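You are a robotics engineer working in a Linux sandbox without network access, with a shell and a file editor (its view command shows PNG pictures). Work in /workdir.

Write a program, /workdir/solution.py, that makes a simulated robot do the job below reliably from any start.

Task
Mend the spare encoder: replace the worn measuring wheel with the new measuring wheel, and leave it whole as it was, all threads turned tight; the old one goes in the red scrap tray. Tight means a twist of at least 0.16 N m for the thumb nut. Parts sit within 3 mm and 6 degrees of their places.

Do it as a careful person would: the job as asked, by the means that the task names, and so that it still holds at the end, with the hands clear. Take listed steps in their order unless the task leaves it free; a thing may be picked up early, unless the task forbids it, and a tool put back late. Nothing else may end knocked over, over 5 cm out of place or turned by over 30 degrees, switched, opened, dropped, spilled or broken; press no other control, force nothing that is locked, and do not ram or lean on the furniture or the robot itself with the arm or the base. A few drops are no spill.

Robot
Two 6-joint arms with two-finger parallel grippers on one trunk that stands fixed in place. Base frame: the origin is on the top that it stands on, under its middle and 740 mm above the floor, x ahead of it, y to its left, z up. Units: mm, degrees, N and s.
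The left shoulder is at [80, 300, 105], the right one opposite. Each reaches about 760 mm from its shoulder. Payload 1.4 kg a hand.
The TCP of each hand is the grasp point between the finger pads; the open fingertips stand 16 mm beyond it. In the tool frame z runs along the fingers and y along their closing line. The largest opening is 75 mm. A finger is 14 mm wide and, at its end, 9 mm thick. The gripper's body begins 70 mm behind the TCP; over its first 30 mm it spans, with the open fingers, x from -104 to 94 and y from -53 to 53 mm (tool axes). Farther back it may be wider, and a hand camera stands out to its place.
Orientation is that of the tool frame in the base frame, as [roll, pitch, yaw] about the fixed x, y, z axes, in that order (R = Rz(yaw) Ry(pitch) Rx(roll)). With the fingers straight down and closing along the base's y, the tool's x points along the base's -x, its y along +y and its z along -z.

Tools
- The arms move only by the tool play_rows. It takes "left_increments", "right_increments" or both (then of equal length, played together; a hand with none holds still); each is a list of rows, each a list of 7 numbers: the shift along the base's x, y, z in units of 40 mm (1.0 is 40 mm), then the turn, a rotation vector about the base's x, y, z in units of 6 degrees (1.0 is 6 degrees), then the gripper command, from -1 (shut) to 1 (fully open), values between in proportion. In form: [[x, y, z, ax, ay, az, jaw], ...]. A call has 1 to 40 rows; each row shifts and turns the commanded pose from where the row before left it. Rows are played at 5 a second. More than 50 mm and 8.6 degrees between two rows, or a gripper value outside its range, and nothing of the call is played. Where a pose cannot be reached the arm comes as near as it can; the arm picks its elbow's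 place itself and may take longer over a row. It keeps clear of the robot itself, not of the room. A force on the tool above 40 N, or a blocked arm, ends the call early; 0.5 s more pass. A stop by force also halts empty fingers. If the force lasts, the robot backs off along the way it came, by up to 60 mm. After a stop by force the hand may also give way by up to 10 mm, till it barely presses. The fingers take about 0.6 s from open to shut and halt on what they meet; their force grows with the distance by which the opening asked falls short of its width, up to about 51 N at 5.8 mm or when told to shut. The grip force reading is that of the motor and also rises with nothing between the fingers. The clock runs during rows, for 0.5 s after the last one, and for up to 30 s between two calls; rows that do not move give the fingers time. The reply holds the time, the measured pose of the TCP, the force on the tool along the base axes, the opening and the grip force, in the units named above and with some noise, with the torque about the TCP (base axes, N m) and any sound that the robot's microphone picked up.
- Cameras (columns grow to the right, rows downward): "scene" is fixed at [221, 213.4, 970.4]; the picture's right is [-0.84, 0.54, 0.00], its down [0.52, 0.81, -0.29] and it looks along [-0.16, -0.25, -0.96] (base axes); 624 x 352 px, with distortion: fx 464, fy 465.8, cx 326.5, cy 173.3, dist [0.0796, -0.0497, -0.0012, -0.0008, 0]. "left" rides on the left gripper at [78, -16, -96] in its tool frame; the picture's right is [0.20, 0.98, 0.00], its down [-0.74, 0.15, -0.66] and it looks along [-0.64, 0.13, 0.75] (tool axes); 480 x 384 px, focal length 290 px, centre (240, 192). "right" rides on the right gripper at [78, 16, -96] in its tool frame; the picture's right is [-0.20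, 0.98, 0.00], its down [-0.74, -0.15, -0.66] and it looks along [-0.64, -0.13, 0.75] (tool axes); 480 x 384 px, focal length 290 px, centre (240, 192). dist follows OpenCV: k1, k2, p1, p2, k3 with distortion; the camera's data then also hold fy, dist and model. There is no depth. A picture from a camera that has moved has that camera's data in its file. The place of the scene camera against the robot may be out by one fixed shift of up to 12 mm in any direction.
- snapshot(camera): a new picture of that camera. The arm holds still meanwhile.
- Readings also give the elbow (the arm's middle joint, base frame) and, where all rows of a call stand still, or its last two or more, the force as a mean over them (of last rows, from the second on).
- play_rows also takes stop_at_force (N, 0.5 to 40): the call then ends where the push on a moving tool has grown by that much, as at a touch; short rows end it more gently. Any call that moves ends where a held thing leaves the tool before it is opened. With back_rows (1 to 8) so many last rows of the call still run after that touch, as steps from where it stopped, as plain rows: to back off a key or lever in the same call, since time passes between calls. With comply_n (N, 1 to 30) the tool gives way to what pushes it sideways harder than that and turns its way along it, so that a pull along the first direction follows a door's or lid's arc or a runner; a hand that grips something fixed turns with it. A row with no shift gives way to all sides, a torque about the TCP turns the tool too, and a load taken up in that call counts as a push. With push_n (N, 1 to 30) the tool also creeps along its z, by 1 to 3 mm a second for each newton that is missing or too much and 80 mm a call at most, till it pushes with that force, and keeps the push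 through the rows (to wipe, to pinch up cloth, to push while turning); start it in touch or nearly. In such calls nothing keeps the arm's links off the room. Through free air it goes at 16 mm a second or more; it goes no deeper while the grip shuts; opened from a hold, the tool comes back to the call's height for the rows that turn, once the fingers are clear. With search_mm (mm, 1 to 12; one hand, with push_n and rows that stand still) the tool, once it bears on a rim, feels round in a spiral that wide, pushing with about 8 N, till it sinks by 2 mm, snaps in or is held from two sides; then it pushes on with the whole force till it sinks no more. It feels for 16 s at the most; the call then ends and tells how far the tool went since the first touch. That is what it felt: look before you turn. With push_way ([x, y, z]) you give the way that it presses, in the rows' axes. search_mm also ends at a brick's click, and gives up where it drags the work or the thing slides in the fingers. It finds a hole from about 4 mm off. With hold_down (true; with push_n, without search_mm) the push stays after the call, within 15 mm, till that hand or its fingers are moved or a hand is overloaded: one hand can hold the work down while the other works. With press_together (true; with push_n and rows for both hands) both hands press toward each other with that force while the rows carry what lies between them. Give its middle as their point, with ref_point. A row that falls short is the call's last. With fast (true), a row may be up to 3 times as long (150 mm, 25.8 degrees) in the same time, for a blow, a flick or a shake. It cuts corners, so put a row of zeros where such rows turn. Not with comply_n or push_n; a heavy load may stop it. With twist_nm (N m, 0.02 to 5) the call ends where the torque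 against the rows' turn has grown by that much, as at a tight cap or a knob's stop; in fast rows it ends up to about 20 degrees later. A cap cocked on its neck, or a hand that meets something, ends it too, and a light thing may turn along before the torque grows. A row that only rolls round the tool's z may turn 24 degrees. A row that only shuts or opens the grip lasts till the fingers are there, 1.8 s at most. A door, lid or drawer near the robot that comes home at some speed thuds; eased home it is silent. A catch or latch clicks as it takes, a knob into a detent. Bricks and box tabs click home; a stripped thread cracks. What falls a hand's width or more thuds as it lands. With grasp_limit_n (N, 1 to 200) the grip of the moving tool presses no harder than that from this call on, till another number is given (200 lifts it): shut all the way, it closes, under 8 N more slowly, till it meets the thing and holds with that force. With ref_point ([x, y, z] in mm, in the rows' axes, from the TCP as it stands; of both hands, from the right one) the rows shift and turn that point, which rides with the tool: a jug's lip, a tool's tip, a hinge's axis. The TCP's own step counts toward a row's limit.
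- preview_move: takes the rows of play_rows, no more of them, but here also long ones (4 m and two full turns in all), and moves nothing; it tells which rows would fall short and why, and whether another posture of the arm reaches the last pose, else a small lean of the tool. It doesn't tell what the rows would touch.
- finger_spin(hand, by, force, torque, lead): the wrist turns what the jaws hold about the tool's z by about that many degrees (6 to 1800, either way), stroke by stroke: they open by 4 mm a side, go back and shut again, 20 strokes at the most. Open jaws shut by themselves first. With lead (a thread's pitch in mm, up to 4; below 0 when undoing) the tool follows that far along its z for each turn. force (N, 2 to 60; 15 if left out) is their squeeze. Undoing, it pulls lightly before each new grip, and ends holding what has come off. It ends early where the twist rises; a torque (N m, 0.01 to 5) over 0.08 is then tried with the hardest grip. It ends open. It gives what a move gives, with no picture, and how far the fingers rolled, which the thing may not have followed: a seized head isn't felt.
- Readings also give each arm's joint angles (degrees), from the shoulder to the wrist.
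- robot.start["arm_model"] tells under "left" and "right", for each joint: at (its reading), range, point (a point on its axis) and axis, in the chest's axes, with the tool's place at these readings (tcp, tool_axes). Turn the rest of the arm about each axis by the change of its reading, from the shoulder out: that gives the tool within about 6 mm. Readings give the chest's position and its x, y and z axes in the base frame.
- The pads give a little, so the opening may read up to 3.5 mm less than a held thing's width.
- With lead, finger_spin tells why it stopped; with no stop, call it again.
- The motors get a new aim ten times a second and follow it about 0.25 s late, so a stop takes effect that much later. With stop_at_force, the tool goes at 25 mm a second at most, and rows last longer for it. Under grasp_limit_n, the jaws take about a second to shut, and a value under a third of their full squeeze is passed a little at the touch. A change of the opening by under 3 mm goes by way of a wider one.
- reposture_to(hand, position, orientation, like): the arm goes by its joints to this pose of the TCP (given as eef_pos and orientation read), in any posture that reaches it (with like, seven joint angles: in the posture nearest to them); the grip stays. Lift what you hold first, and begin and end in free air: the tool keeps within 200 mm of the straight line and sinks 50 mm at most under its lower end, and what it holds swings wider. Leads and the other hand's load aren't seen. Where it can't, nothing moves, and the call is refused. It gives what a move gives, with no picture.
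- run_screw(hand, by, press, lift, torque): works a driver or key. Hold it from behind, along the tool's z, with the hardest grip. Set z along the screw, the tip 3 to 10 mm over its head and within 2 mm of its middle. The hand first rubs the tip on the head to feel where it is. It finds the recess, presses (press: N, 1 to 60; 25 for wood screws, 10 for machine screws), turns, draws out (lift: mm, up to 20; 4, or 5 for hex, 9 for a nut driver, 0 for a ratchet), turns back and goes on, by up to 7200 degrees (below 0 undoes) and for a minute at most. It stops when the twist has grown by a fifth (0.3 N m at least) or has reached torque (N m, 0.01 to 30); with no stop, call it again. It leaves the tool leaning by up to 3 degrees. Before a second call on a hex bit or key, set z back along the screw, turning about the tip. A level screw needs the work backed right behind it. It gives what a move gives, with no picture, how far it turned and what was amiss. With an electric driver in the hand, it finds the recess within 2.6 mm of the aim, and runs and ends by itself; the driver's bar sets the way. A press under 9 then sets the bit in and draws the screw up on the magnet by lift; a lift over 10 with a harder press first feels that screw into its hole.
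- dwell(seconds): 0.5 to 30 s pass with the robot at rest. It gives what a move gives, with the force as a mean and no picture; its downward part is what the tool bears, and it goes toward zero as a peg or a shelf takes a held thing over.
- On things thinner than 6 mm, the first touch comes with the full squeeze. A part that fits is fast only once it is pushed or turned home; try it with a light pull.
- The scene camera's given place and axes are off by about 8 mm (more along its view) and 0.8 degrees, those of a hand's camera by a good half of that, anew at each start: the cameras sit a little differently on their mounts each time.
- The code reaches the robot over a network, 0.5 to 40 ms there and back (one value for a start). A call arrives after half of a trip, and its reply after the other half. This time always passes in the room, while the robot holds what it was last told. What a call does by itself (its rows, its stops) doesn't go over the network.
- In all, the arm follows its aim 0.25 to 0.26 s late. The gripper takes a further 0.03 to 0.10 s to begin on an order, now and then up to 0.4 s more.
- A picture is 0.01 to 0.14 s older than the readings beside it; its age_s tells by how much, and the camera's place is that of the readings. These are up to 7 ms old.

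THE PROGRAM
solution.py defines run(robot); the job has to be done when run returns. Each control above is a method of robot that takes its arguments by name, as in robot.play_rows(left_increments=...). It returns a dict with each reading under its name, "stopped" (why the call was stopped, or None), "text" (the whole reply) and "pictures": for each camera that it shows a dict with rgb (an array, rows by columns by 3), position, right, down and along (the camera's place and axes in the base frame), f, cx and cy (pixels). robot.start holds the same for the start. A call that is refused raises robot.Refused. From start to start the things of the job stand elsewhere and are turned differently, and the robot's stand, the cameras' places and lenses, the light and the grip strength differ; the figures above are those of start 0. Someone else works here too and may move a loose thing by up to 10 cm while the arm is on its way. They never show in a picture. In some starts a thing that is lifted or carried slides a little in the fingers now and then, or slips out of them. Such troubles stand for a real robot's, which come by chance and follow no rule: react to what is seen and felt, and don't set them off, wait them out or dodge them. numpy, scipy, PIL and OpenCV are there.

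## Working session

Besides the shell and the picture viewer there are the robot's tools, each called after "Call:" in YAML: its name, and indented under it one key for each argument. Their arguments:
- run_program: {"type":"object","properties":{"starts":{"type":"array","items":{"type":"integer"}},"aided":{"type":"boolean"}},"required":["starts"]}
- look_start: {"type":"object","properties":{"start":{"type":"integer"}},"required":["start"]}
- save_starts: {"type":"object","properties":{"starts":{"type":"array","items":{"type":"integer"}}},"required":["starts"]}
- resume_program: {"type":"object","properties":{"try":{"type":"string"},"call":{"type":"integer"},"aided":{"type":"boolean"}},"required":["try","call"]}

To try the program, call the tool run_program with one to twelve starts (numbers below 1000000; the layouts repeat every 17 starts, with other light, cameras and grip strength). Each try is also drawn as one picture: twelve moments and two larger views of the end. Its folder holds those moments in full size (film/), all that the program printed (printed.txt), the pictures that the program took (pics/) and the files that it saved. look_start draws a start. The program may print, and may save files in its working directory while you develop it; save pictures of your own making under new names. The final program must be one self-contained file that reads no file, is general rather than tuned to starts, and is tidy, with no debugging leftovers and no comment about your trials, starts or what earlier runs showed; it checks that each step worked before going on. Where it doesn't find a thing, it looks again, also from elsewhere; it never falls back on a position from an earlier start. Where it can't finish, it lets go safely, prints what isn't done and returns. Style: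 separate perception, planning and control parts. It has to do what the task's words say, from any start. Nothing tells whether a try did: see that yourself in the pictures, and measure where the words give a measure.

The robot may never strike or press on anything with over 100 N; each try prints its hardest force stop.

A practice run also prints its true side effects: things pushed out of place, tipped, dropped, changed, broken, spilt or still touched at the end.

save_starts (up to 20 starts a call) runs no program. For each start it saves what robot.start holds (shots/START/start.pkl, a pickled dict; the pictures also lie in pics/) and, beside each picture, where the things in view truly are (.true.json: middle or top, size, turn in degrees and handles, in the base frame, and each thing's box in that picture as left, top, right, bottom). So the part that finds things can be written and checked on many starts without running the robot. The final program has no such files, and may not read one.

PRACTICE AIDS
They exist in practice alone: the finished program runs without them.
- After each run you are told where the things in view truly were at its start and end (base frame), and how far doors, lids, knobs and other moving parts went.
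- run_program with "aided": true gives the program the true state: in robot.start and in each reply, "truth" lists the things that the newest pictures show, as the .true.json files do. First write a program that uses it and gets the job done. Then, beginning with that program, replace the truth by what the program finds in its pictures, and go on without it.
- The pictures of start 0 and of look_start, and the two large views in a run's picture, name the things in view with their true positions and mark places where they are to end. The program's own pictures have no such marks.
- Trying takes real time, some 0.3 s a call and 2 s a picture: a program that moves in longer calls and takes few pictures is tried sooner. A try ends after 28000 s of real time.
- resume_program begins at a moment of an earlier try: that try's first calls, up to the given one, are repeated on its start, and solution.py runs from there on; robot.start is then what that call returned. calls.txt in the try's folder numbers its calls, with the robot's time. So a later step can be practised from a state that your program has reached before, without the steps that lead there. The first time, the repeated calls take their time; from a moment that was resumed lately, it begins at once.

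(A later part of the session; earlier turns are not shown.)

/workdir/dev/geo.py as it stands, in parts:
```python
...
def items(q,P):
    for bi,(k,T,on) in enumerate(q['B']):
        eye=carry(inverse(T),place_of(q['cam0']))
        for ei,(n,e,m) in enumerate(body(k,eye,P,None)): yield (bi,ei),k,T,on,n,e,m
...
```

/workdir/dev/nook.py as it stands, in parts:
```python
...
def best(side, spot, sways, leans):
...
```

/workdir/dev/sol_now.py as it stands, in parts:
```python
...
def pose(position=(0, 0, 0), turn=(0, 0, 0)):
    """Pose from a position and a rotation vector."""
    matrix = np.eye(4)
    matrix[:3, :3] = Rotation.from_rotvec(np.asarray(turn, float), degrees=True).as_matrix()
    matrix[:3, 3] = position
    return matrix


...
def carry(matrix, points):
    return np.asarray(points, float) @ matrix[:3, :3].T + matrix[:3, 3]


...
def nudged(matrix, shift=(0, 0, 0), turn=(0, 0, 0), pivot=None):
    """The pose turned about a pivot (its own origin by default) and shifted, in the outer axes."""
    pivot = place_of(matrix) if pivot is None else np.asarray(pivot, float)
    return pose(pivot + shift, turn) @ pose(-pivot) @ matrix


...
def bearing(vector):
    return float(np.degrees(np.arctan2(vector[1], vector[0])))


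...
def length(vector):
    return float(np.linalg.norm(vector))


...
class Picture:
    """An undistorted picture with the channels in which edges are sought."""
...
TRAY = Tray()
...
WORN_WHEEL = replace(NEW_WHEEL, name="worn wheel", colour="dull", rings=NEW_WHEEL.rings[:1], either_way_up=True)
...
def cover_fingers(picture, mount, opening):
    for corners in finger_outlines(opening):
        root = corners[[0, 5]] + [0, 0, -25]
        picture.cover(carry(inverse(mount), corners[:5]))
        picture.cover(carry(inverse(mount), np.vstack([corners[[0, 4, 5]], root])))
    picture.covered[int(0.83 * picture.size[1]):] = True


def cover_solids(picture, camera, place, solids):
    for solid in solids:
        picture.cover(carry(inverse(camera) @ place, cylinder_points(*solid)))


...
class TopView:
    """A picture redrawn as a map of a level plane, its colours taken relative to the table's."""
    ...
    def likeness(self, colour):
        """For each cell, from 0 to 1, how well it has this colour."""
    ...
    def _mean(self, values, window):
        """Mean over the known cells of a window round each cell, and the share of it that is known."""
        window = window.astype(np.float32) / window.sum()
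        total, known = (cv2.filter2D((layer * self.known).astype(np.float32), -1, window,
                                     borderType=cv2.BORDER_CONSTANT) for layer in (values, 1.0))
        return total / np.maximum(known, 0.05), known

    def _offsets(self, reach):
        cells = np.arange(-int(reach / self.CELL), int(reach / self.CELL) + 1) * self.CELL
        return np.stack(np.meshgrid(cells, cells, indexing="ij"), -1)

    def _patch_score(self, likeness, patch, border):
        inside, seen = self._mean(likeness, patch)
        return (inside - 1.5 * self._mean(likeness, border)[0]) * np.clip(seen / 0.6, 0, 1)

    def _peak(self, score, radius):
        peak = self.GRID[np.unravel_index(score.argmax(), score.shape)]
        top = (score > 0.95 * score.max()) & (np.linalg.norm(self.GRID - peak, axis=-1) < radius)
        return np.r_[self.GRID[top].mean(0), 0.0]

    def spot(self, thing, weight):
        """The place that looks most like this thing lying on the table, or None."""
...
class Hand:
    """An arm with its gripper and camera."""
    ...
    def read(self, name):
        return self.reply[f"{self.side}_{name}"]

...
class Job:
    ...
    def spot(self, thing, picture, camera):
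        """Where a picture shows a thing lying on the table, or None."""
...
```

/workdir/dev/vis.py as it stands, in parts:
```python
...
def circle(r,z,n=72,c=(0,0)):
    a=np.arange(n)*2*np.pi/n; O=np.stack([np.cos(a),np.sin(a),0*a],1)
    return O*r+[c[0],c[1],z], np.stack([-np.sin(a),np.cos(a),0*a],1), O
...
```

View /workdir/dev/v.png

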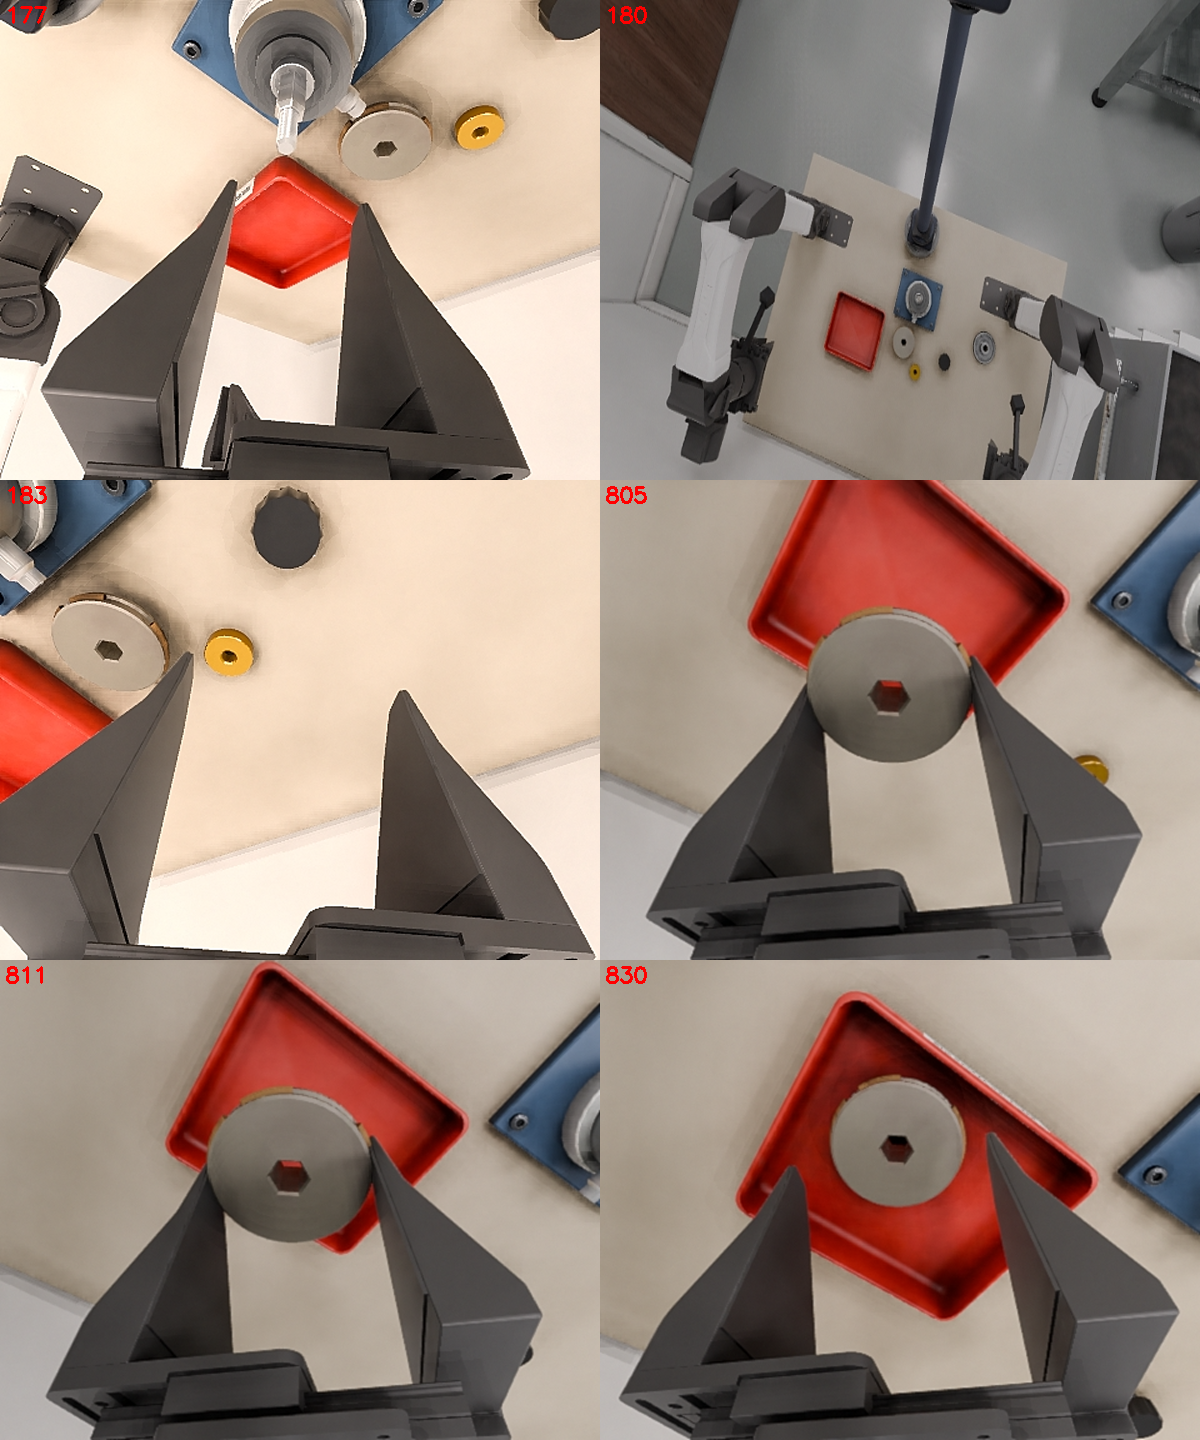

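```bash
cd /workdir && grep -n "## set down\|## mount" runs/071_start469/trace.txt; grep -n "## fix" runs/071_start469/trace.txt | sed -n 1,20p; sed -n 1,75p src/b_edges.py; grep -n "def cover_solids" -A12 src/*.py; grep -n "def cover_fingers" -A14 src/*.py
```

```text
2:## mount 0.9868421052631579 [-1.5  0.8  2.7 -0.2 -0.1 -0.1]
3:## mount 0.987012987012987 [ 2.5  3.8 -5.9  0.1 -0.  -0.5]
145:## set down [242.8 149.2  -4.9] 0
181:## set down [284.8  70.   -2.1] 0
924:## set down [ 239.  -119.     4.8] 180
12:## fix [18.7 14.5 -3.8  0.9 -0.3  1.4] 0.95 76
17:## fix [18.3 15.5 -4.2  0.9 -0.6  1.1] 0.86 101
156:## fix [19.2 14.9 -4.1  1.  -0.4  1.4] 0.99 72
162:## fix [19.5 14.5 -4.1  0.9 -0.8  1.2] 0.84 102
195:## fix [ 9.5 23.3 -0.5  2.2 -0.1 -2.8] 1.0 82
201:## fix [ 9.1 23.5 -1.3  2.2 -0.5 -2.7] 0.98 122
218:## fix [18.7 15.2 -3.5  0.7 -0.4  1.3] 0.93 63
426:## fix [18.6 15.2 -4.   0.7 -0.3  1.4] 0.91 67


# =====================================================================================
# Perception: pictures, and fitting a model's edges to them
# =====================================================================================

class Picture:
    """An undistorted picture with the channels in which edges are sought."""

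    def __init__(self, data):
        self.focal = np.array([data["f"], data.get("fy", data["f"])], float)
        self.centre = np.array([data["cx"], data["cy"]], float) - 0.5
        self.stated_pose = pose_from_axes(data["position"], data["right"], data["down"], data["along"])
        rgb = np.ascontiguousarray(data["rgb"], np.uint8)
        if data.get("dist") is not None:
            lens = np.diag([*self.focal, 1.0])
            lens[:2, 2] = self.centre
            rgb = cv2.undistort(rgb, lens, np.asarray(data["dist"], float))
        self.rgb = rgb.astype(np.float32)
        self.size = np.array(rgb.shape[1::-1])
        grey = self.rgb.mean(2)
        red, green, blue = self.rgb.transpose(2, 0, 1)
        self.channels = {"light": 2.5 * grey / np.percentile(grey, 75), "shade": np.log(grey + 10),
                         "blue": 2 * np.log((blue + 8) / (red + 8)), "gold": 2 * (green - blue) / (grey + 10)}
        self.covered = np.zeros(grey.shape, bool)
        self.backdrop = None        # an earlier picture from the same place
        self._slopes = {}

    def project(self, points):
        """Pixels of points given in the camera's frame."""
        return points[..., :2] / np.maximum(points[..., 2:], 1.0) * self.focal + self.centre

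    def shows(self, pixels):
        inside = ((pixels > 3) & (pixels < self.size - 4)).all(-1)
        column, row = np.moveaxis(np.clip(pixels, 0, self.size - 1).astype(int), -1, 0)
        return inside & ~self.covered[row, column]

    def cover(self, points, margin=4):
        """Mark as hidden the convex outline of points given in the camera's frame."""
        if points[:, 2].max() < 30:
            return
        mask = np.zeros(self.covered.shape, np.uint8)
        hull = cv2.convexHull(np.clip(self.project(points), -2000, 2000).round().astype(np.int32))
        cv2.fillConvexPoly(mask, hull, 1)
        cv2.polylines(mask, [hull], True, 1, 2 * margin)
        self.covered |= mask > 0

    def sample(self, channel, pixels):
        return map_coordinates(self.channels[channel], [pixels[..., 1], pixels[..., 0]], order=1, mode="nearest")

    def slopes(self, channel, blur):
        """How a blurred channel rises to the right and downwards."""
        if (channel, blur) not in self._slopes:
            smooth = cv2.GaussianBlur(self.channels[channel], (0, 0), blur)
            self._slopes[channel, blur] = np.gradient(smooth)[::-1]
        return self._slopes[channel, blur]


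@dataclass
class Edge:
    """Points on a model's edge.  The channel rises (sign 1), falls (-1) or just changes (0) outwards."""
    points: np.ndarray
    along: np.ndarray
    outward: np.ndarray
    channel: str
    sign: int

    def only(self, keep):
        return Edge(self.points[keep], self.along[keep], self.outward[keep], self.channel, self.sign)

    def in_picture(self, picture, in_camera):
        """The points' pixels and the edge's outward normals there."""
        pixels, ahead, outside = (picture.project(carry(in_camera, self.points + 0.1 * step))
                                  for step in (0, self.along, self.outward))
        normals = (ahead - pixels)[:, ::-1] * [1, -1]
src/c_models.py:184:def cover_solids(picture, camera, place, solids):
src/c_models.py-185-    for solid in solids:
src/c_models.py-186-        picture.cover(carry(inverse(camera) @ place, cylinder_points(*solid)))
src/c_models.py-187-
src/c_models.py-188-
src/c_models.py-189-def find_mount(picture, side, opening):
src/c_models.py-190-    """The hand camera's true pose in the tool frame, from where it sees the open fingers."""
src/c_models.py-191-    camera, model = designed_mount(side), finger_model(opening)
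src/c_models.py-192-    picture.covered[int(0.83 * picture.size[1]):] = True
src/c_models.py-193-    fits = []
src/c_models.py-194-    for depth in (-10, 0, 10):
src/c_models.py-195-        start = swing_onto_edges(picture, camera, model, pose(camera[:3, 2] * depth), 24)
src/c_models.py-196-        fits.append(fit_model(picture, camera, model, start, (5, 3, 5, 0.35, 0.35, 0.35), (12, 8, 5, 3, 2, 1.5),
src/c_models.py:176:def cover_fingers(picture, mount, opening):
src/c_models.py-177-    for corners in finger_outlines(opening):
src/c_models.py-178-        root = corners[[0, 5]] + [0, 0, -25]
src/c_models.py-179-        picture.cover(carry(inverse(mount), corners[:5]))
src/c_models.py-180-        picture.cover(carry(inverse(mount), np.vstack([corners[[0, 4, 5]], root])))
src/c_models.py-181-    picture.covered[int(0.83 * picture.size[1]):] = True
src/c_models.py-182-
src/c_models.py-183-
src/c_models.py-184-def cover_solids(picture, camera, place, solids):
src/c_models.py-185-    for solid in solids:
src/c_models.py-186-        picture.cover(carry(inverse(camera) @ place, cylinder_points(*solid)))
src/c_models.py-187-
src/c_models.py-188-
src/c_models.py-189-def find_mount(picture, side, opening):
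src/c_models.py-190-    """The hand camera's true pose in the tool frame, from where it sees the open fingers."""
```

```bash
cd /workdir && cat > dev/t105.py <<'E'
import sys, pickle; sys.path.insert(0, 'dev')
from sol_now import *
np.set_printoptions(precision=1, suppress=True, linewidth=170)
log = pickle.load(open('runs/071_start469/log.pkl', 'rb'))
class R: start = log[0][2]
def hand_at(n, side, err, mount):
    h = Hand(R, side); h.reply = log[n][2] if f'{side}_eef_pos' in log[n][2] else log[n-1][2]
    h.error = np.array(err); h.error_bearing = bearing(np.array([130, 30, 0]) - h.foot); h.mount = nudged(h.mount, mount[:3], mount[3:])
    p = Picture(log[n][2]['pictures'][side]); cover_fingers(p, h.mount, h.opening); return h, p
def show(v, colour, score, name):
    tint = np.clip(128 * np.exp(v.tints), 0, 255) * v.known[..., None]
    ims = [tint, np.dstack([255 * v.likeness(colour) * v.known] * 3), np.dstack([np.clip(score, 0, 1) * 255] * 3)]
    return np.hstack([im[:, 60:360] for im in ims])
out = []
h, p = hand_at(830, 'right', [9.1, 23.5, -1.3, 2.2, -0.5, -2.7], [2.5, 3.8, -5.9, .1, 0, -.5])
v = TopView(p, h.camera, 14); t = TRAY
spread = np.linalg.norm(v._offsets(1.5 * t.radius + 8), axis=-1); border = (spread > 1.25 * t.radius + 2) & (spread < 1.5 * t.radius + 8)
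s = v._patch_score(v.likeness('red'), spread < .9 * t.radius, border); print(v.spot(TRAY, 1), s.max()); out.append(show(v, 'red', s, ''))
for n in (177, 183):
    h, p = hand_at(n, 'left', [18.7, 15.2, -3.5, .7, -.4, 1.3], [-1.5, .8, 2.7, -.2, -.1, -.1])
    v = TopView(p, h.camera, 12); t = WORN_WHEEL
    spread = np.linalg.norm(v._offsets(1.5 * t.radius + 8), axis=-1); border = (spread > 1.25 * t.radius + 2) & (spread < 1.5 * t.radius + 8)
    s = v._patch_score(v.likeness('dull'), spread < .9 * t.radius, border); print(v.spot(t, 1), s.max(), s[(233 + 90) // 2, (32 + 420) // 2], v.light[(243 + 90) // 2, (32 + 420) // 2]); out.append(show(v, 'dull', s, ''))
p = Picture(log[180][2]['pictures']['scene']); v = TopView(p, p.stated_pose, 12)
s = v._patch_score(v.likeness('dull'), spread < .9 * t.radius, border); print(v.spot(t, 1), s.max(), s[(233 + 90) // 2, (32 + 420) // 2], v.light[(243 + 90) // 2, (32 + 420) // 2]); out.append(show(v, 'dull', s, ''))
cv2.imwrite('dev/v.png', np.vstack(out).astype(np.uint8)[:, :, ::-1])
E
python3 dev/t105.py
```

```text
[262.8 -50.7   0. ] 0.5850291
[  81.  -201.6    0. ] 0.96387154 -0.23581088 0.7234974
[232.7 156.8   0. ] 0.65397906 0.018799365 0.7785786
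[186.  244.8   0. ] 0.86772615 -0.2979986 0.09486261
```

View /workdir/dev/v.png

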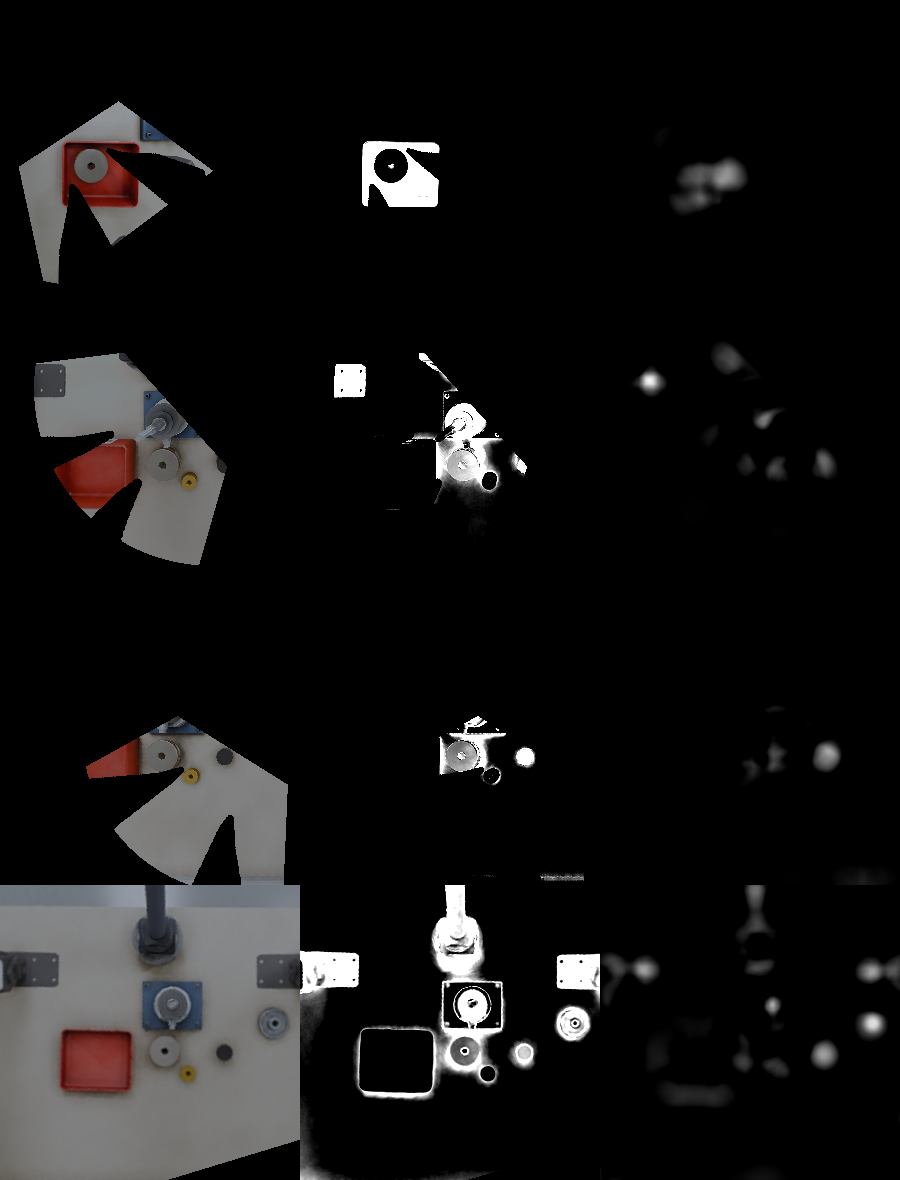

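```bash
cd /workdir && python3 - <<'E'
import json,glob
s=set()
for f in sorted(glob.glob('shots/*/pics/*scene*.true.json'))[:40]:
    t=json.load(open(f)); t=t['things'] if isinstance(t,dict) else t
    for x in t:
        if 'tray' in x['name']: s.add((x['name'],str(x.get('size'))))
print(s)
E
ls runs/*/log.pkl | wc -l; ls runs/*/log.pkl | cut -d/ -f2 | cut -d_ -f1 | uniq -c; ls runs/071_start469; df -h /workdir | tail -1; nproc
```

```text
{('scrap tray', '[140.0, 120.0, 28.0]'), ('red scrap tray', '[134.0, 114.0]')}
334
      1 003
      1 004
      3 005
      1 007
      1 008
      1 009
      1 010
      1 011
      1 012
      2 013
      1 014
      6 015
     11 018
     12 019
     12 021
     10 022
      1 024
     12 025
     12 026
      4 028
     12 029
      2 030
      3 031
      1 032
      5 033
      5 034
      3 035
     12 036
     12 038
     12 042
      6 043
      6 044
     12 045
     12 046
      6 047
      1 050
      4 051
      1 052
      1 053
      6 054
      6 055
     12 056
      1 057
      6 058
      3 059
      4 060
     12 061
      3 062
     12 063
     12 064
      1 065
     12 066
      2 068
      8 069
     12 070
     12 071
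calls.txt
film
film.png
log.pkl
pics
printed.txt
solution.py
trace.txt
/dev/vda        252G   14G   68G  17% /
2
```

```bash
cd /workdir && cat > dev/tray_data.py <<'E'
import sys, pickle, glob, re, json; sys.path.insert(0, 'dev')
from sol_now import *
def nums(s): return [float(x) for x in re.findall(r'-?\d+\.?\d*(?:e-?\d+)?', s)]
truth = {}
for n in range(17):
    t = json.load(open(glob.glob(f'shots/{n}/pics/*scene*.true.json')[0])); t = t['things'] if isinstance(t, dict) else t
    x = [x for x in t if x['name'] == 'scrap tray'][0]; truth[n] = (np.array(x['centre']), x['yaw'])
data = []
for d in sorted(glob.glob('runs/0[4-7]*_start*')):
    try: lines = open(d + '/trace.txt').read().split('\n')
    except OSError: continue
    if not any('put_in_tray' in l for l in lines) or not any(l.startswith('## encoder') for l in lines): continue
    log = pickle.load(open(d + '/log.pkl', 'rb')); start = int(d.split('start')[1])
    class R: start = log[0][2]
    hands = {s: Hand(R, s) for s in ('left', 'right')}; mounts = [nums(l) for l in lines if l.startswith('## mount') and nums(l)[0] > .8]
    if len(mounts) != 2: continue
    for h, m in zip(hands.values(), mounts): h.mount = nudged(h.mount, m[1:4], m[4:7])
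    side = None
    for i, l in enumerate(lines):
        if l.startswith('## encoder'): enc = np.array(nums(l)[:3])
        if l.startswith('## fix'): hands[side].error = np.array(nums(l)[:6]); hands[side].error_bearing = bearing(np.array([130, 30, 0]) - hands[side].foot)
        m = re.match(r'(\d+) (look\S*|scene_view<survey) (\w+)', l)
        if not m: continue
        n, side = int(m[1]), m[3]
        true = truth[start % 17][0] * [1, 1, 0] + enc - (130, 30, 0) if side != 'scene' else None
        if side == 'scene':
            enc = np.array(nums([l for l in lines if l.startswith('## encoder')][0])[:3]); true = truth[start % 17][0] * [1, 1, 0] + enc - (130, 30, 0)
            p = log[n][2]['pictures']['scene']; data.append((d, n, 'scene', p, Picture(p).stated_pose, None, None, None, true, truth[start % 17][1])); continue
        if 'put_in_tray' in m[2]:
            h = hands[side]; k = n
            while f'{side}_eef_pos' not in log[k][2]: k -= 1
            h.reply = log[k][2]; hold = None
            if 'sight_on_table' not in m[2]:
                nx = lines[i + 1]; hold = pose(nums(nx)[2:5], (0, -8, 0)) @ pose(turn=(180, 0, 0)) if nx.startswith('## held') else 'unknown'
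            old = next((nums(x)[:2] for x in lines[i + 1:i + 4] if x.startswith('## spot scrap')), None)
            data.append((d, n, 'held' if hold is not None else 'laid', log[n][2]['pictures'][side], h.camera, (h.mount, h.opening), hold, old, true, truth[start % 17][1]))
pickle.dump(data, open('dev/tray.pkl', 'wb')); print(len(data))
E
time python3 dev/tray_data.py
```

```text
459
real	0m22.120s
user	0m6.133s
sys	0m13.446s
```

```bash
cd /workdir && cat > dev/t106.py <<'E'
import sys, pickle, time; sys.path.insert(0, 'dev')
from sol_now import *
np.set_printoptions(precision=1, suppress=True, linewidth=170)
data = pickle.load(open('dev/tray.pkl', 'rb'))
def rect(self, colour, half, step):
    offsets, blue, scores = self._offsets(length(half) + 20), self.likeness(colour), {}
    for angle in range(-90, 90, step):
        beyond = (np.abs(offsets @ pose(turn=(0, 0, angle))[:2, :2]) - half).max(-1)
        patch = (beyond < 0) & (np.linalg.norm(offsets, axis=-1) > 45)
        scores[angle] = self._patch_score(blue, patch, (beyond > 0) & (beyond < 12))
    angle = max(scores, key=lambda angle: scores[angle].max())
    return self._peak(scores[angle], 10), angle, scores[angle].max()
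res = {}
t0 = time.time()
for d, n, kind, p, cam, fingers, hold, old, true, yaw in data[::int(sys.argv[1])]:
    pic = Picture(p)
    if fingers: cover_fingers(pic, *fingers)
    if hold is not None:
        hold = pose((0, 0, 20)) @ pose(turn=(0, 0, 0)) if isinstance(hold, str) else hold
        cover_solids(pic, fingers[0], hold, WORN_WHEEL.solids)
    v = TopView(pic, cam, 14)
    if old is None: old = v.spot(TRAY, 1); old = np.zeros(2) if old is None else old[:2]
    place, angle, s = rect(v, 'red', np.array([70., 60]), 6)
    e_old, e_new = length(old - true[:2]), length((place - true)[:2])
    res.setdefault(kind, []).append((e_old, e_new, s))
    if e_new > 9 or s < .5 or e_old > 20: print(d, n, kind, 'old', round(e_old), 'new', round(e_new), round(float(s), 2), angle, yaw, flush=True)
for k, r in res.items():
    r = np.array(r); print(k, len(r), 'old', np.percentile(r[:, 0], [50, 90, 97]), 'new', np.percentile(r[:, 1], [50, 90, 97]), 'score', np.percentile(r[:, 2], [0, 5, 50]).round(2) * 100)
print(time.time() - t0)
E
timeout 560 python3 dev/t106.py 1
```

```text
runs/042_start377 193 laid old 176 new 11 0.47 78 -98.0
runs/042_start378 176 held old 9 new 13 0.56 78 -101.0
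runs/042_start378 179 held old 14 new 17 0.58 78 -101.0
runs/042_start378 199 laid old 15 new 24 0.45 -12 -101.0
runs/042_start379 176 held old 10 new 14 0.61 -72 -70.0
runs/042_start379 195 laid old 9 new 9 0.48 18 -70.0
runs/042_start381 191 laid old 15 new 11 0.49 0 -91.0
runs/042_start382 191 laid old 14 new 9 0.65 78 -105.0
runs/042_start383 177 held old 12 new 11 0.55 78 -104.0
runs/042_start383 180 held old 11 new 11 0.57 78 -104.0
runs/042_start383 202 laid old 17 new 12 0.63 78 -104.0
runs/042_start384 192 laid old 10 new 10 0.5 0 -91.0
runs/042_start385 247 laid old 11 new 14 0.48 0 -84.0
runs/042_start386 207 laid old 8 new 8 0.48 -72 -71.0
runs/042_start387 199 laid old 12 new 21 0.51 -18 -109.0
runs/042_start388 183 held old 8 new 11 0.49 -66 -69.0
runs/042_start388 204 laid old 11 new 7 0.47 18 -69.0
runs/043_start380 255 laid old 10 new 8 0.49 0 -88.0
runs/043_start385 220 laid old 11 new 10 0.55 -84 -84.0
runs/043_start389 200 held old 11 new 23 0.69 -60 -58.0
runs/043_start389 221 laid old 13 new 12 0.64 -54 -58.0
runs/043_start390 216 held old 10 new 25 0.74 -18 -97.0
runs/043_start392 200 held old 11 new 10 0.68 78 -103.0
runs/043_start392 222 laid old 8 new 9 0.49 78 -103.0
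runs/044_start385 196 laid old 11 new 16 0.48 0 -84.0
runs/044_start393 179 held old 9 new 9 0.68 -36 -117.0
runs/044_start393 200 laid old 9 new 10 0.56 66 -117.0
runs/044_start394 199 laid old 12 new 9 0.5 84 -98.0
runs/044_start395 180 held old 10 new 12 0.53 84 -101.0
runs/044_start395 200 laid old 10 new 22 0.44 -12 -101.0
runs/044_start396 175 held old 10 new 15 0.58 -72 -70.0
runs/044_start396 194 laid old 11 new 9 0.49 18 -70.0
runs/045_start385 224 laid old 11 new 17 0.48 6 -84.0
runs/045_start389 195 held old 10 new 21 0.67 -60 -58.0
runs/045_start389 214 laid old 11 new 12 0.52 -60 -58.0
runs/045_start390 213 held old 11 new 22 0.74 -12 -97.0
runs/045_start390 216 held old 10 new 26 0.73 -12 -97.0
runs/045_start390 237 laid old 10 new 11 0.69 -90 -97.0
runs/045_start392 217 laid old 6 new 7 0.46 78 -103.0
runs/045_start394 202 held old 11 new 11 0.66 6 -98.0
runs/045_start394 205 held old 12 new 19 0.82 0 -98.0
runs/045_start394 223 laid old 12 new 11 0.57 0 -98.0
runs/045_start395 203 held old 18 new 34 0.54 -12 -101.0
runs/045_start395 206 held old 24 new 26 0.55 84 -101.0
runs/045_start395 227 laid old 23 new 30 0.42 -12 -101.0
runs/045_start396 221 held old 7 new 12 0.53 -72 -70.0
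runs/045_start396 241 laid old 9 new 14 0.48 18 -70.0
runs/045_start398 214 held old 8 new 17 0.48 -84 -91.0
runs/045_start398 235 laid old 18 new 24 0.5 0 -91.0
runs/045_start399 249 held old 8 new 11 0.64 78 -105.0
runs/045_start399 269 laid old 18 new 13 0.55 78 -105.0
runs/046_start392 214 laid old 5 new 7 0.47 78 -103.0
runs/046_start399 238 laid old 14 new 9 0.6 78 -105.0
runs/046_start412 207 held old 19 new 24 0.56 78 -101.0
runs/046_start412 210 held old 25 new 29 0.6 72 -101.0
runs/046_start412 230 laid old 23 new 24 0.51 78 -101.0
runs/046_start413 243 held old 10 new 15 0.56 -72 -70.0
runs/046_start413 265 laid old 12 new 11 0.55 -72 -70.0
runs/046_start415 201 held old 11 new 17 0.43 -84 -91.0
runs/046_start415 222 laid old 20 new 24 0.53 0 -91.0
runs/046_start416 200 held old 9 new 11 0.62 -30 -105.0
runs/046_start416 222 laid old 17 new 11 0.57 78 -105.0
runs/046_start417 200 held old 14 new 15 0.54 78 -104.0
runs/046_start417 203 held old 13 new 13 0.56 78 -104.0
runs/046_start417 223 laid old 19 new 16 0.56 78 -104.0
runs/046_start418 221 laid old 7 new 13 0.49 0 -91.0
runs/046_start419 202 held old 7 new 10 0.53 -84 -84.0
runs/046_start419 223 laid old 10 new 11 0.49 -84 -84.0
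runs/047_start392 203 held old 11 new 10 0.65 78 -103.0
runs/047_start392 223 laid old 9 new 9 0.52 78 -103.0
runs/047_start413 197 held old 6 new 10 0.55 -72 -70.0
runs/047_start413 219 laid old 8 new 15 0.44 18 -70.0
runs/047_start414 223 laid old 7 new 9 0.5 0 -88.0
runs/047_start416 195 held old 9 new 11 0.62 -30 -105.0
runs/047_start416 215 laid old 18 new 12 0.6 78 -105.0
runs/047_start418 210 laid old 7 new 13 0.5 0 -91.0
runs/056_start408 193 laid old 7 new 11 0.49 0 -91.0
runs/056_start409 175 held old 9 new 21 0.71 78 -103.0
runs/056_start410 179 held old 10 new 10 0.62 -36 -117.0
runs/056_start410 199 laid old 10 new 11 0.57 72 -117.0
runs/056_start411 223 held old 4 new 8 0.49 84 -98.0
runs/056_start411 243 laid old 13 new 12 0.45 -12 -98.0
runs/056_start412 178 held old 11 new 15 0.6 78 -101.0
runs/056_start412 198 laid old 10 new 21 0.44 -12 -101.0
runs/056_start413 207 held old 8 new 12 0.58 -72 -70.0
runs/056_start413 230 laid old 9 new 10 0.47 18 -70.0
runs/056_start415 177 held old 8 new 9 0.46 -90 -91.0
runs/056_start415 198 laid old 16 new 22 0.53 0 -91.0
runs/056_start416 195 laid old 15 new 10 0.61 78 -105.0
runs/056_start421 192 laid old 12 new 21 0.51 -18 -109.0
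runs/056_start424 1 scene old 9 new 9 0.86 84 -97.0
runs/056_start424 189 held old 12 new 17 0.78 -12 -97.0
runs/056_start426 178 held old 7 new 14 0.69 72 -103.0
runs/056_start431 194 laid old 7 new 10 0.51 0 -88.0
runs/059_start408 201 laid old 6 new 11 0.49 0 -91.0
runs/059_start410 175 held old 8 new 9 0.62 -36 -117.0
runs/059_start424 1 scene old 9 new 9 0.86 84 -97.0
```

```bash
cd /workdir && sed -i 's/v = TopView(pic, cam, 14)/v = TopView(pic, cam, float(sys.argv[2]))/; s/if old is None: old = v.spot(TRAY, 1)/if old is None: old = TopView(pic, cam, 14).spot(TRAY, 1)/' dev/t106.py && (OMP_NUM_THREADS=1 timeout 500 python3 dev/t106.py 5 28 > dev/o1.txt & OMP_NUM_THREADS=1 timeout 500 python3 dev/t106.py 5 24 > dev/o2.txt; wait); cat dev/o1.txt; echo; tail -4 dev/o2.txt
```

```text
runs/042_start378 179 held old 14 new 10 0.9 78 -101.0
runs/043_start390 216 held old 10 new 30 0.7 78 -97.0
runs/045_start395 206 held old 24 new 20 0.93 78 -101.0
runs/046_start412 210 held old 25 new 23 0.9 78 -101.0
runs/046_start415 222 laid old 20 new 2 0.92 -90 -91.0
runs/046_start417 200 held old 14 new 10 0.66 78 -104.0
runs/056_start410 199 laid old 10 new 9 0.9 66 -117.0
runs/056_start424 189 held old 12 new 21 0.68 84 -97.0
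runs/060_start413 176 held old 9 new 13 0.84 -66 -70.0
runs/061_start421 198 laid old 12 new 10 0.91 72 -109.0
runs/061_start429 166 held old 11 new 11 0.9 78 -101.0
runs/064_start445 207 held old 21 new 6 0.76 84 -98.0
runs/064_start445 263 held old 20 new 2 0.9 84 -98.0
runs/064_start454 189 held old 7 new 12 0.65 -66 -71.0
runs/066_start441 193 laid old 5 new 15 0.88 84 -97.0
scene 30 old [4.4 7.4 9.3] new [2.7 4.4 5.1] score [65. 83. 89.]
held 35 old [ 9.3 18.  24. ] new [ 7.  17.1 23.4] score [63. 66. 79.]
laid 27 old [10.6 15.3 18.2] new [ 5.   8.6 11.1] score [84. 85. 90.]
251.46055936813354

scene 30 old [4.4 7.4 9.3] new [2.8 5.1 6. ] score [66. 82. 89.]
held 35 old [ 9.3 18.  24. ] new [ 6.1 17.9 25.3] score [67. 67. 79.]
laid 27 old [10.6 15.3 18.2] new [4.6 6.5 9. ] score [86. 87. 93.]
252.27899408340454
```

```bash
cd /workdir && cat > dev/t107.py <<'E'
import sys, pickle, time; sys.path.insert(0, 'dev')
from sol_now import *
np.set_printoptions(precision=1, suppress=True, linewidth=170)
data = pickle.load(open('dev/tray.pkl', 'rb'))
exec(open('dev/t106.py').read().split("data = pickle.load(open('dev/tray.pkl', 'rb'))")[1].split('res = {}')[0])
out = []
for d, n, kind, p, cam, fingers, hold, old, true, yaw in data:
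    if (d[5:], n) not in (('043_start390', 216), ('056_start424', 189), ('046_start412', 210), ('064_start454', 189), ('071_start469', 805), ('071_start469', 811), ('071_start469', 830), ('066_start441', 193)): continue
    pic = Picture(p); cover_fingers(pic, *fingers)
    if hold is not None:
        hold = pose((0, 0, 20)) if isinstance(hold, str) else hold
        cover_solids(pic, fingers[0], hold, WORN_WHEEL.solids)
    v = TopView(pic, cam, 25); place, angle, s = rect(v, 'red', np.array([70., 60]), 6)
    im = np.ascontiguousarray((np.clip(128 * np.exp(v.tints), 0, 255) * (0.3 + 0.7 * v.known[..., None])).astype(np.uint8))
    px = lambda q: tuple(int(x) for x in ((q[:2] - v.GRID[0, 0]) / 2)[::-1])
    cv2.polylines(im, [np.array([px(carry(pose(place, (0, 0, angle)), (i * 70, k * 60, 0))) for i, k in ((1, 1), (1, -1), (-1, -1), (-1, 1))])], True, (0, 255, 0)); cv2.circle(im, px(true), 2, (0, 0, 255), -1)
    r = px(true); out.append(cv2.resize(im[max(0, r[1] - 80):max(0, r[1] - 80) + 160, r[0] - 80:r[0] + 80], (320, 320))); print(d, n, place, true, s)
cv2.imwrite('dev/v.png', np.vstack([np.hstack(out[:4]), np.hstack(out[4:8])])[:, :, ::-1])
E
python3 dev/t107.py
```

```text
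runs/043_start390 216 [ 167. -135.    0.] [ 164. -165.    0.] 0.6887237
runs/046_start412 210 [ 226.4 -196.4    0. ] [ 207. -181.    0.] 0.9394141
runs/056_start424 189 [ 176.8 -130.2    0. ] [ 178. -152.    0.] 0.6999483
runs/064_start454 189 [206. -97.   0.] [ 205. -100.    0.] 0.67064303
runs/066_start441 193 [ 140.2 -149.8    0. ] [ 151. -153.    0.] 0.91712964
runs/071_start469 805 [ 251. -105.    0.] [ 258.7 -104.3    0. ] 0.8782132
runs/071_start469 811 [ 252. -105.    0.] [ 258.7 -104.3    0. ] 0.80045545
runs/071_start469 830 [ 253. -105.    0.] [ 258.7 -104.3    0. ] 0.7912131
```

View /workdir/dev/v.png

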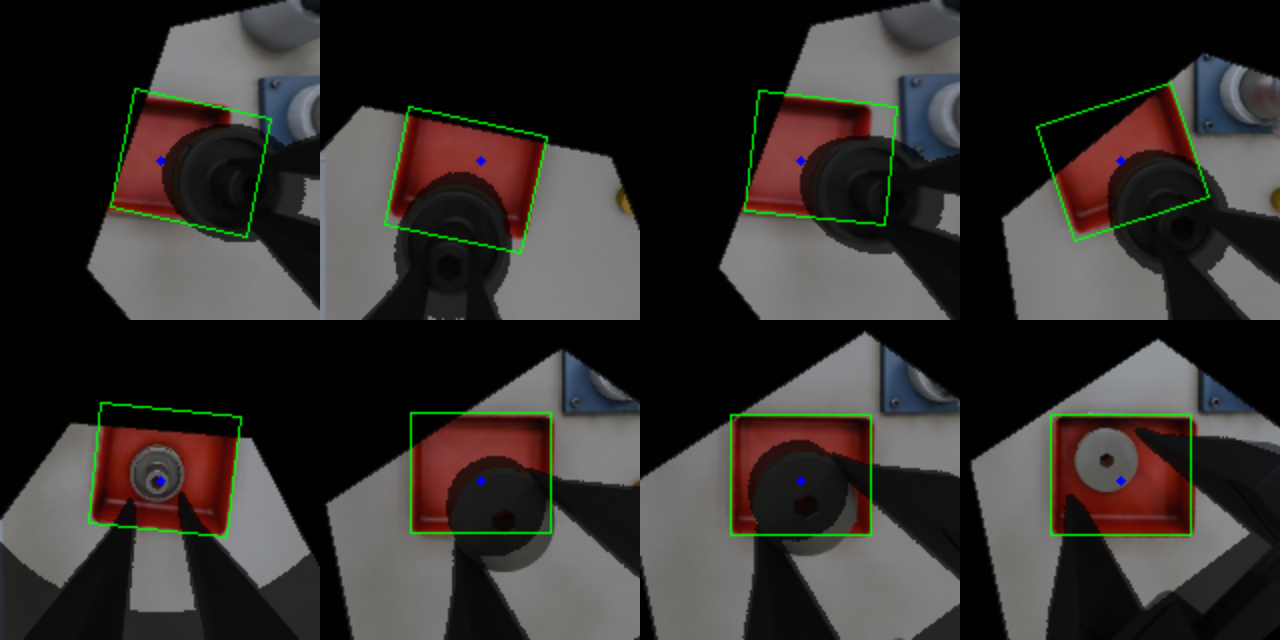

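```bash
cd /workdir && cat > dev/t108.py <<'E'
import sys, pickle, time; sys.path.insert(0, 'dev')
from sol_now import *
np.set_printoptions(precision=1, suppress=True, linewidth=170)
data = pickle.load(open('dev/tray.pkl', 'rb')); GRID = TopView.GRID
half = np.array([70., 60]); res = {}
for d, n, kind, p, cam, fingers, hold, old, true, yaw in data[int(sys.argv[1])::2]:
    if kind == 'scene': continue
    pic = Picture(p); cover_fingers(pic, *fingers)
    if hold is not None:
        hold = pose((0, 0, 20)) if isinstance(hold, str) else hold
        cover_solids(pic, fingers[0], hold, WORN_WHEEL.solids)
    v = TopView(pic, cam, 25); i, k = ((true[:2] - GRID[0, 0]) / 2).astype(int); sl = np.s_[max(0, i - 90):i + 90, k - 90:k + 90]
    red = v.likeness('red')[sl]; v.known = v.known[sl]; v.GRID = GRID[sl]; offsets = v._offsets(110); raw = []
    for angle in range(-90, 90, 6):
        beyond = (np.abs(offsets @ pose(turn=(0, 0, angle))[:2, :2]) - half).max(-1)
        inside, seen = v._mean(red, (beyond < 0) & (np.linalg.norm(offsets, axis=-1) > 45)); raw.append((inside - 1.5 * v._mean(red, (beyond > 0) & (beyond < 12))[0], seen))
    row = []
    for enough in (.6, .45, .35, .25):
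        sc = [a * np.clip(s / enough, 0, 1) for a, s in raw]; best = max(sc, key=lambda s: s.max()); place = v._peak(best, 10)
        row.append(place[:2] - true[:2])
    res.setdefault(kind, []).append([length(r) for r in row])
    if max(length(r - row[2]) for r in row) > 9: print(d, n, kind, *row, round(float(best.max()), 2), flush=True)
for k, r in res.items(): print(k, len(r)); print(np.percentile(r, [50, 90, 97, 100], axis=0))
E
(OMP_NUM_THREADS=1 timeout 500 python3 dev/t108.py 0 > dev/o1.txt & OMP_NUM_THREADS=1 timeout 500 python3 dev/t108.py 1 > dev/o2.txt; wait); cat dev/o1.txt; echo; cat dev/o2.txt
```

```text
runs/042_start379 176 held [10.6  9.6] [-1.   4.4] [-1.   4.4] [-1.   4.4] 0.93
runs/043_start389 200 held [17.3  6.7] [ 2.8 -1.4] [ 2.3 -1.6] [ 2.3 -1.6] 0.93
runs/045_start390 213 held [-0.9 26.6] [-1. 22.] [-2.9 10.6] [-4.5 -4.8] 0.92
runs/045_start393 201 held [7.1 7.4] [3. 7.] [-3.1 -3.4] [-5. -7.] 0.94
runs/045_start394 205 held [ 5. 25.] [ 4. 15.] [3. 5.] [3. 3.] 0.95
runs/046_start413 243 held [14.  9.] [1.5 3.8] [0.1 3.6] [0.1 3.6] 0.93
runs/047_start413 197 held [13.6  4.6] [ 0.7 -0.9] [ 0.7 -0.9] [ 0.7 -0.9] 0.95
runs/056_start410 179 held [ 6.5 13.9] [-2.3  4.5] [-6.1  0.4] [-6.2 -0. ] 0.93
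runs/059_start410 175 held [ 6.7 13.4] [-2.6  4. ] [-6.  0.] [-6.1 -0.4] 0.92
runs/060_start409 173 held [17.2 -3.4] [1. 0.] [0.2 0.1] [0.2 0.1] 0.95
runs/060_start413 176 held [10.  9.] [-2.  4.] [-2.  4.] [-2.  4.] 0.94
runs/061_start424 262 held [-1. 23.] [-2.2 16.6] [-4.  1.] [-4.8 -4. ] 0.91
runs/061_start427 344 held [0.2 5.9] [-5.   1.2] [-6.3 -0.8] [-6.3 -0.8] 0.92
runs/063_start441 172 held [15.4 -1.9] [-3.4 -0.1] [-9.  0.] [-9.  0.] 0.93
runs/063_start443 174 held [13.3 -1.7] [-1.  1.] [-1.6  1.1] [-1.6  1.1] 0.94
runs/064_start444 178 held [ 5.5 16. ] [ 2.1 17.1] [-5.9  3.2] [-8.4 -0.6] 0.91
runs/066_start441 172 held [18. -2.] [-1.7 -0.1] [-8.5  0.1] [-8.5  0.1] 0.93
runs/070_start458 173 held [ 5.1 -0.8] [-8.5  0.1] [-8.5  0.1] [-8.5  0.1] 0.93
laid 72
[[ 5.5  5.5  5.5  5.5]
 [ 8.1  8.1  8.1  8.1]
 [10.2 10.2 10.2 10.2]
 [13.  13.  13.  13. ]]
held 85
[[ 5.8  5.5  5.8  6. ]
 [16.3  8.9  8.6  8.6]
 [22.2 17.  10.8  9.9]
 [26.6 22.  17.3 17.3]]

runs/043_start390 216 held [ 3. 30.] [-0.8 21. ] [-1.2 11.8] [-3.2 -4.2] 0.92
runs/044_start393 179 held [ 4. 10.] [-3.   4.4] [-5.7 -0.3] [-6. -1.] 0.91
runs/044_start394 180 held [0.8 3.2] [1.9 0.3] [ 1. -6.] [ 1. -6.] 0.95
runs/044_start396 175 held [11. 10.] [-1.1  4.8] [-1.1  4.8] [-1.1  4.8] 0.93
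runs/045_start389 195 held [15.7  7.1] [ 1.9 -1. ] [-1.2 -2.7] [-1.2 -2.7] 0.92
runs/045_start390 216 held [ 1.8 35.7] [-1.1 27.4] [-2.3 21. ] [-5.3 -5.6] 0.91
runs/045_start396 221 held [15.  6.] [1.7 0.1] [1. 0.] [1. 0.] 0.94
runs/056_start409 175 held [16.8 -2.5] [0.  0.9] [-2.2  1.3] [-2.2  1.3] 0.93
runs/056_start424 189 held [-1.2 21.8] [-2.5 14.5] [-4.5 -1.5] [-4.4 -3.2] 0.95
runs/056_start426 178 held [ 9.8 -0.9] [-0.9  1.5] [-0.9  1.5] [-0.9  1.5] 0.95
runs/059_start424 177 held [15.  0.] [-4.2 -0.4] [-7.4 -0.4] [-7.4 -0.4] 0.91
runs/060_start424 170 held [14.7  0.2] [-4.  -0.5] [-6.9 -0.5] [-6.9 -0.5] 0.92
runs/061_start424 265 held [ 2.2 33.3] [-0.9 24.5] [-1.1 22.1] [-4.5 -5. ] 0.9
runs/064_start444 175 held [11.1 16. ] [-2.   4.5] [-5.2  1.9] [-7. -1.] 0.92
runs/070_start457 174 held [10.  5.] [ 0.2 -0.8] [ 0.2 -0.8] [ 0.2 -0.8] 0.92
runs/071_start460 185 held [16.4 -2.9] [-1.  1.] [-1.6  1.1] [-1.6  1.1] 0.94
held 86
[[ 6.3  5.1  5.5  5.5]
 [16.4  8.3  8.1  7.7]
 [27.2 19.  15.7 10. ]
 [35.7 27.5 22.2 17.3]]
laid 72
[[ 5.8  5.8  5.8  5.8]
 [ 8.4  8.4  8.4  8.4]
 [11.2 11.2 11.2 11.2]
 [15.8 15.8 15.8 15.8]]
```

```bash
cd /workdir && sed -n 1,58p src/c_models.py && grep -n "TRAY" src/*.py | grep -v "^src/z_job" 
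```

```text
# =====================================================================================
# Perception: the shapes of the fingers, the encoder and its parts
# =====================================================================================

@dataclass(frozen=True)
class Part:
    """A turned part.  Its frame lies in the middle of its underside."""
    name: str
    colour: str
    solids: tuple           # upright cylinders: radius, foot, top
    rings: tuple            # circles that show sharply from above: radius, height, side, channel, sign
    outline: tuple          # cylinders whose outlines show from any side: radius, foot, top, channel, sign
    hollows: tuple          # dark circles on its ends: radius, height, channel
    tilts: tuple            # at which it can rest on a flat top
    seat: float             # height of its underside on the encoder
    tip_height: float       # of the fingertips above its underside, in the usual grip
    grip_width: float
    grip_lean: float = 0.0  # leaning fingers let the arm reach higher
    tyre: tuple = ()        # a dark band that shows from the side: radius, height, half width
    hex_bore: bool = False
    either_way_up: bool = False

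    @property
    def radius(self):
        return max(solid[0] for solid in self.solids)

    @property
    def height(self):
        return self.solids[-1][2]

    @property
    def tipping_angle(self):
        """The tilt from which it still falls back on its underside."""
        return float(np.degrees(np.arctan2(self.solids[0][0], self.height / 2)))

    def width_when(self, place):
        """A part that is more on its side than upright is gripped where it is widest."""
        return self.grip_width if tilt_of(place) < 45 else 2 * self.radius

    def middle(self, place):
        return carry(place, (0, 0, self.height / 2))

    def lowest(self, place):
        return min(carry(place, cylinder_points(*solid))[:, 2].min() for solid in self.solids)

    def footing(self, place):
        """The spot under its middle on the level that bears it."""
        return np.r_[self.middle(place)[:2], self.lowest(place)]

    def settled(self, found):
        """A measured pose, made exactly level if the part seems to lie on one of its ends."""
        if is_upright(found):
            return pose(place_of(found))
        return self.set_on(self.footing(found), pose(turn=(180, 0, 0))) if tilt_of(found) > 165 else found

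    def set_on(self, place, attitude):
src/c_models.py:72:TRAY = Tray()
src/d_table.py:80:        if thing is not TRAY:
src/e_planning.py:187:        return length((self.places[part] - self.places[TRAY])[:2]) < TRAY.radius - part.radius + 5
src/e_planning.py:210:        if thing is not TRAY:
src/e_planning.py:214:                weight *= other in (TRAY, thing) or distance(place) > max(other.radius, 20)
src/e_planning.py:299:        obstacles, inward = np.array(self.obstacles(part, place)), self.places[TRAY] - place
src/e_planning.py:300:        if length(inward[:2]) < TRAY.radius + 10:
```

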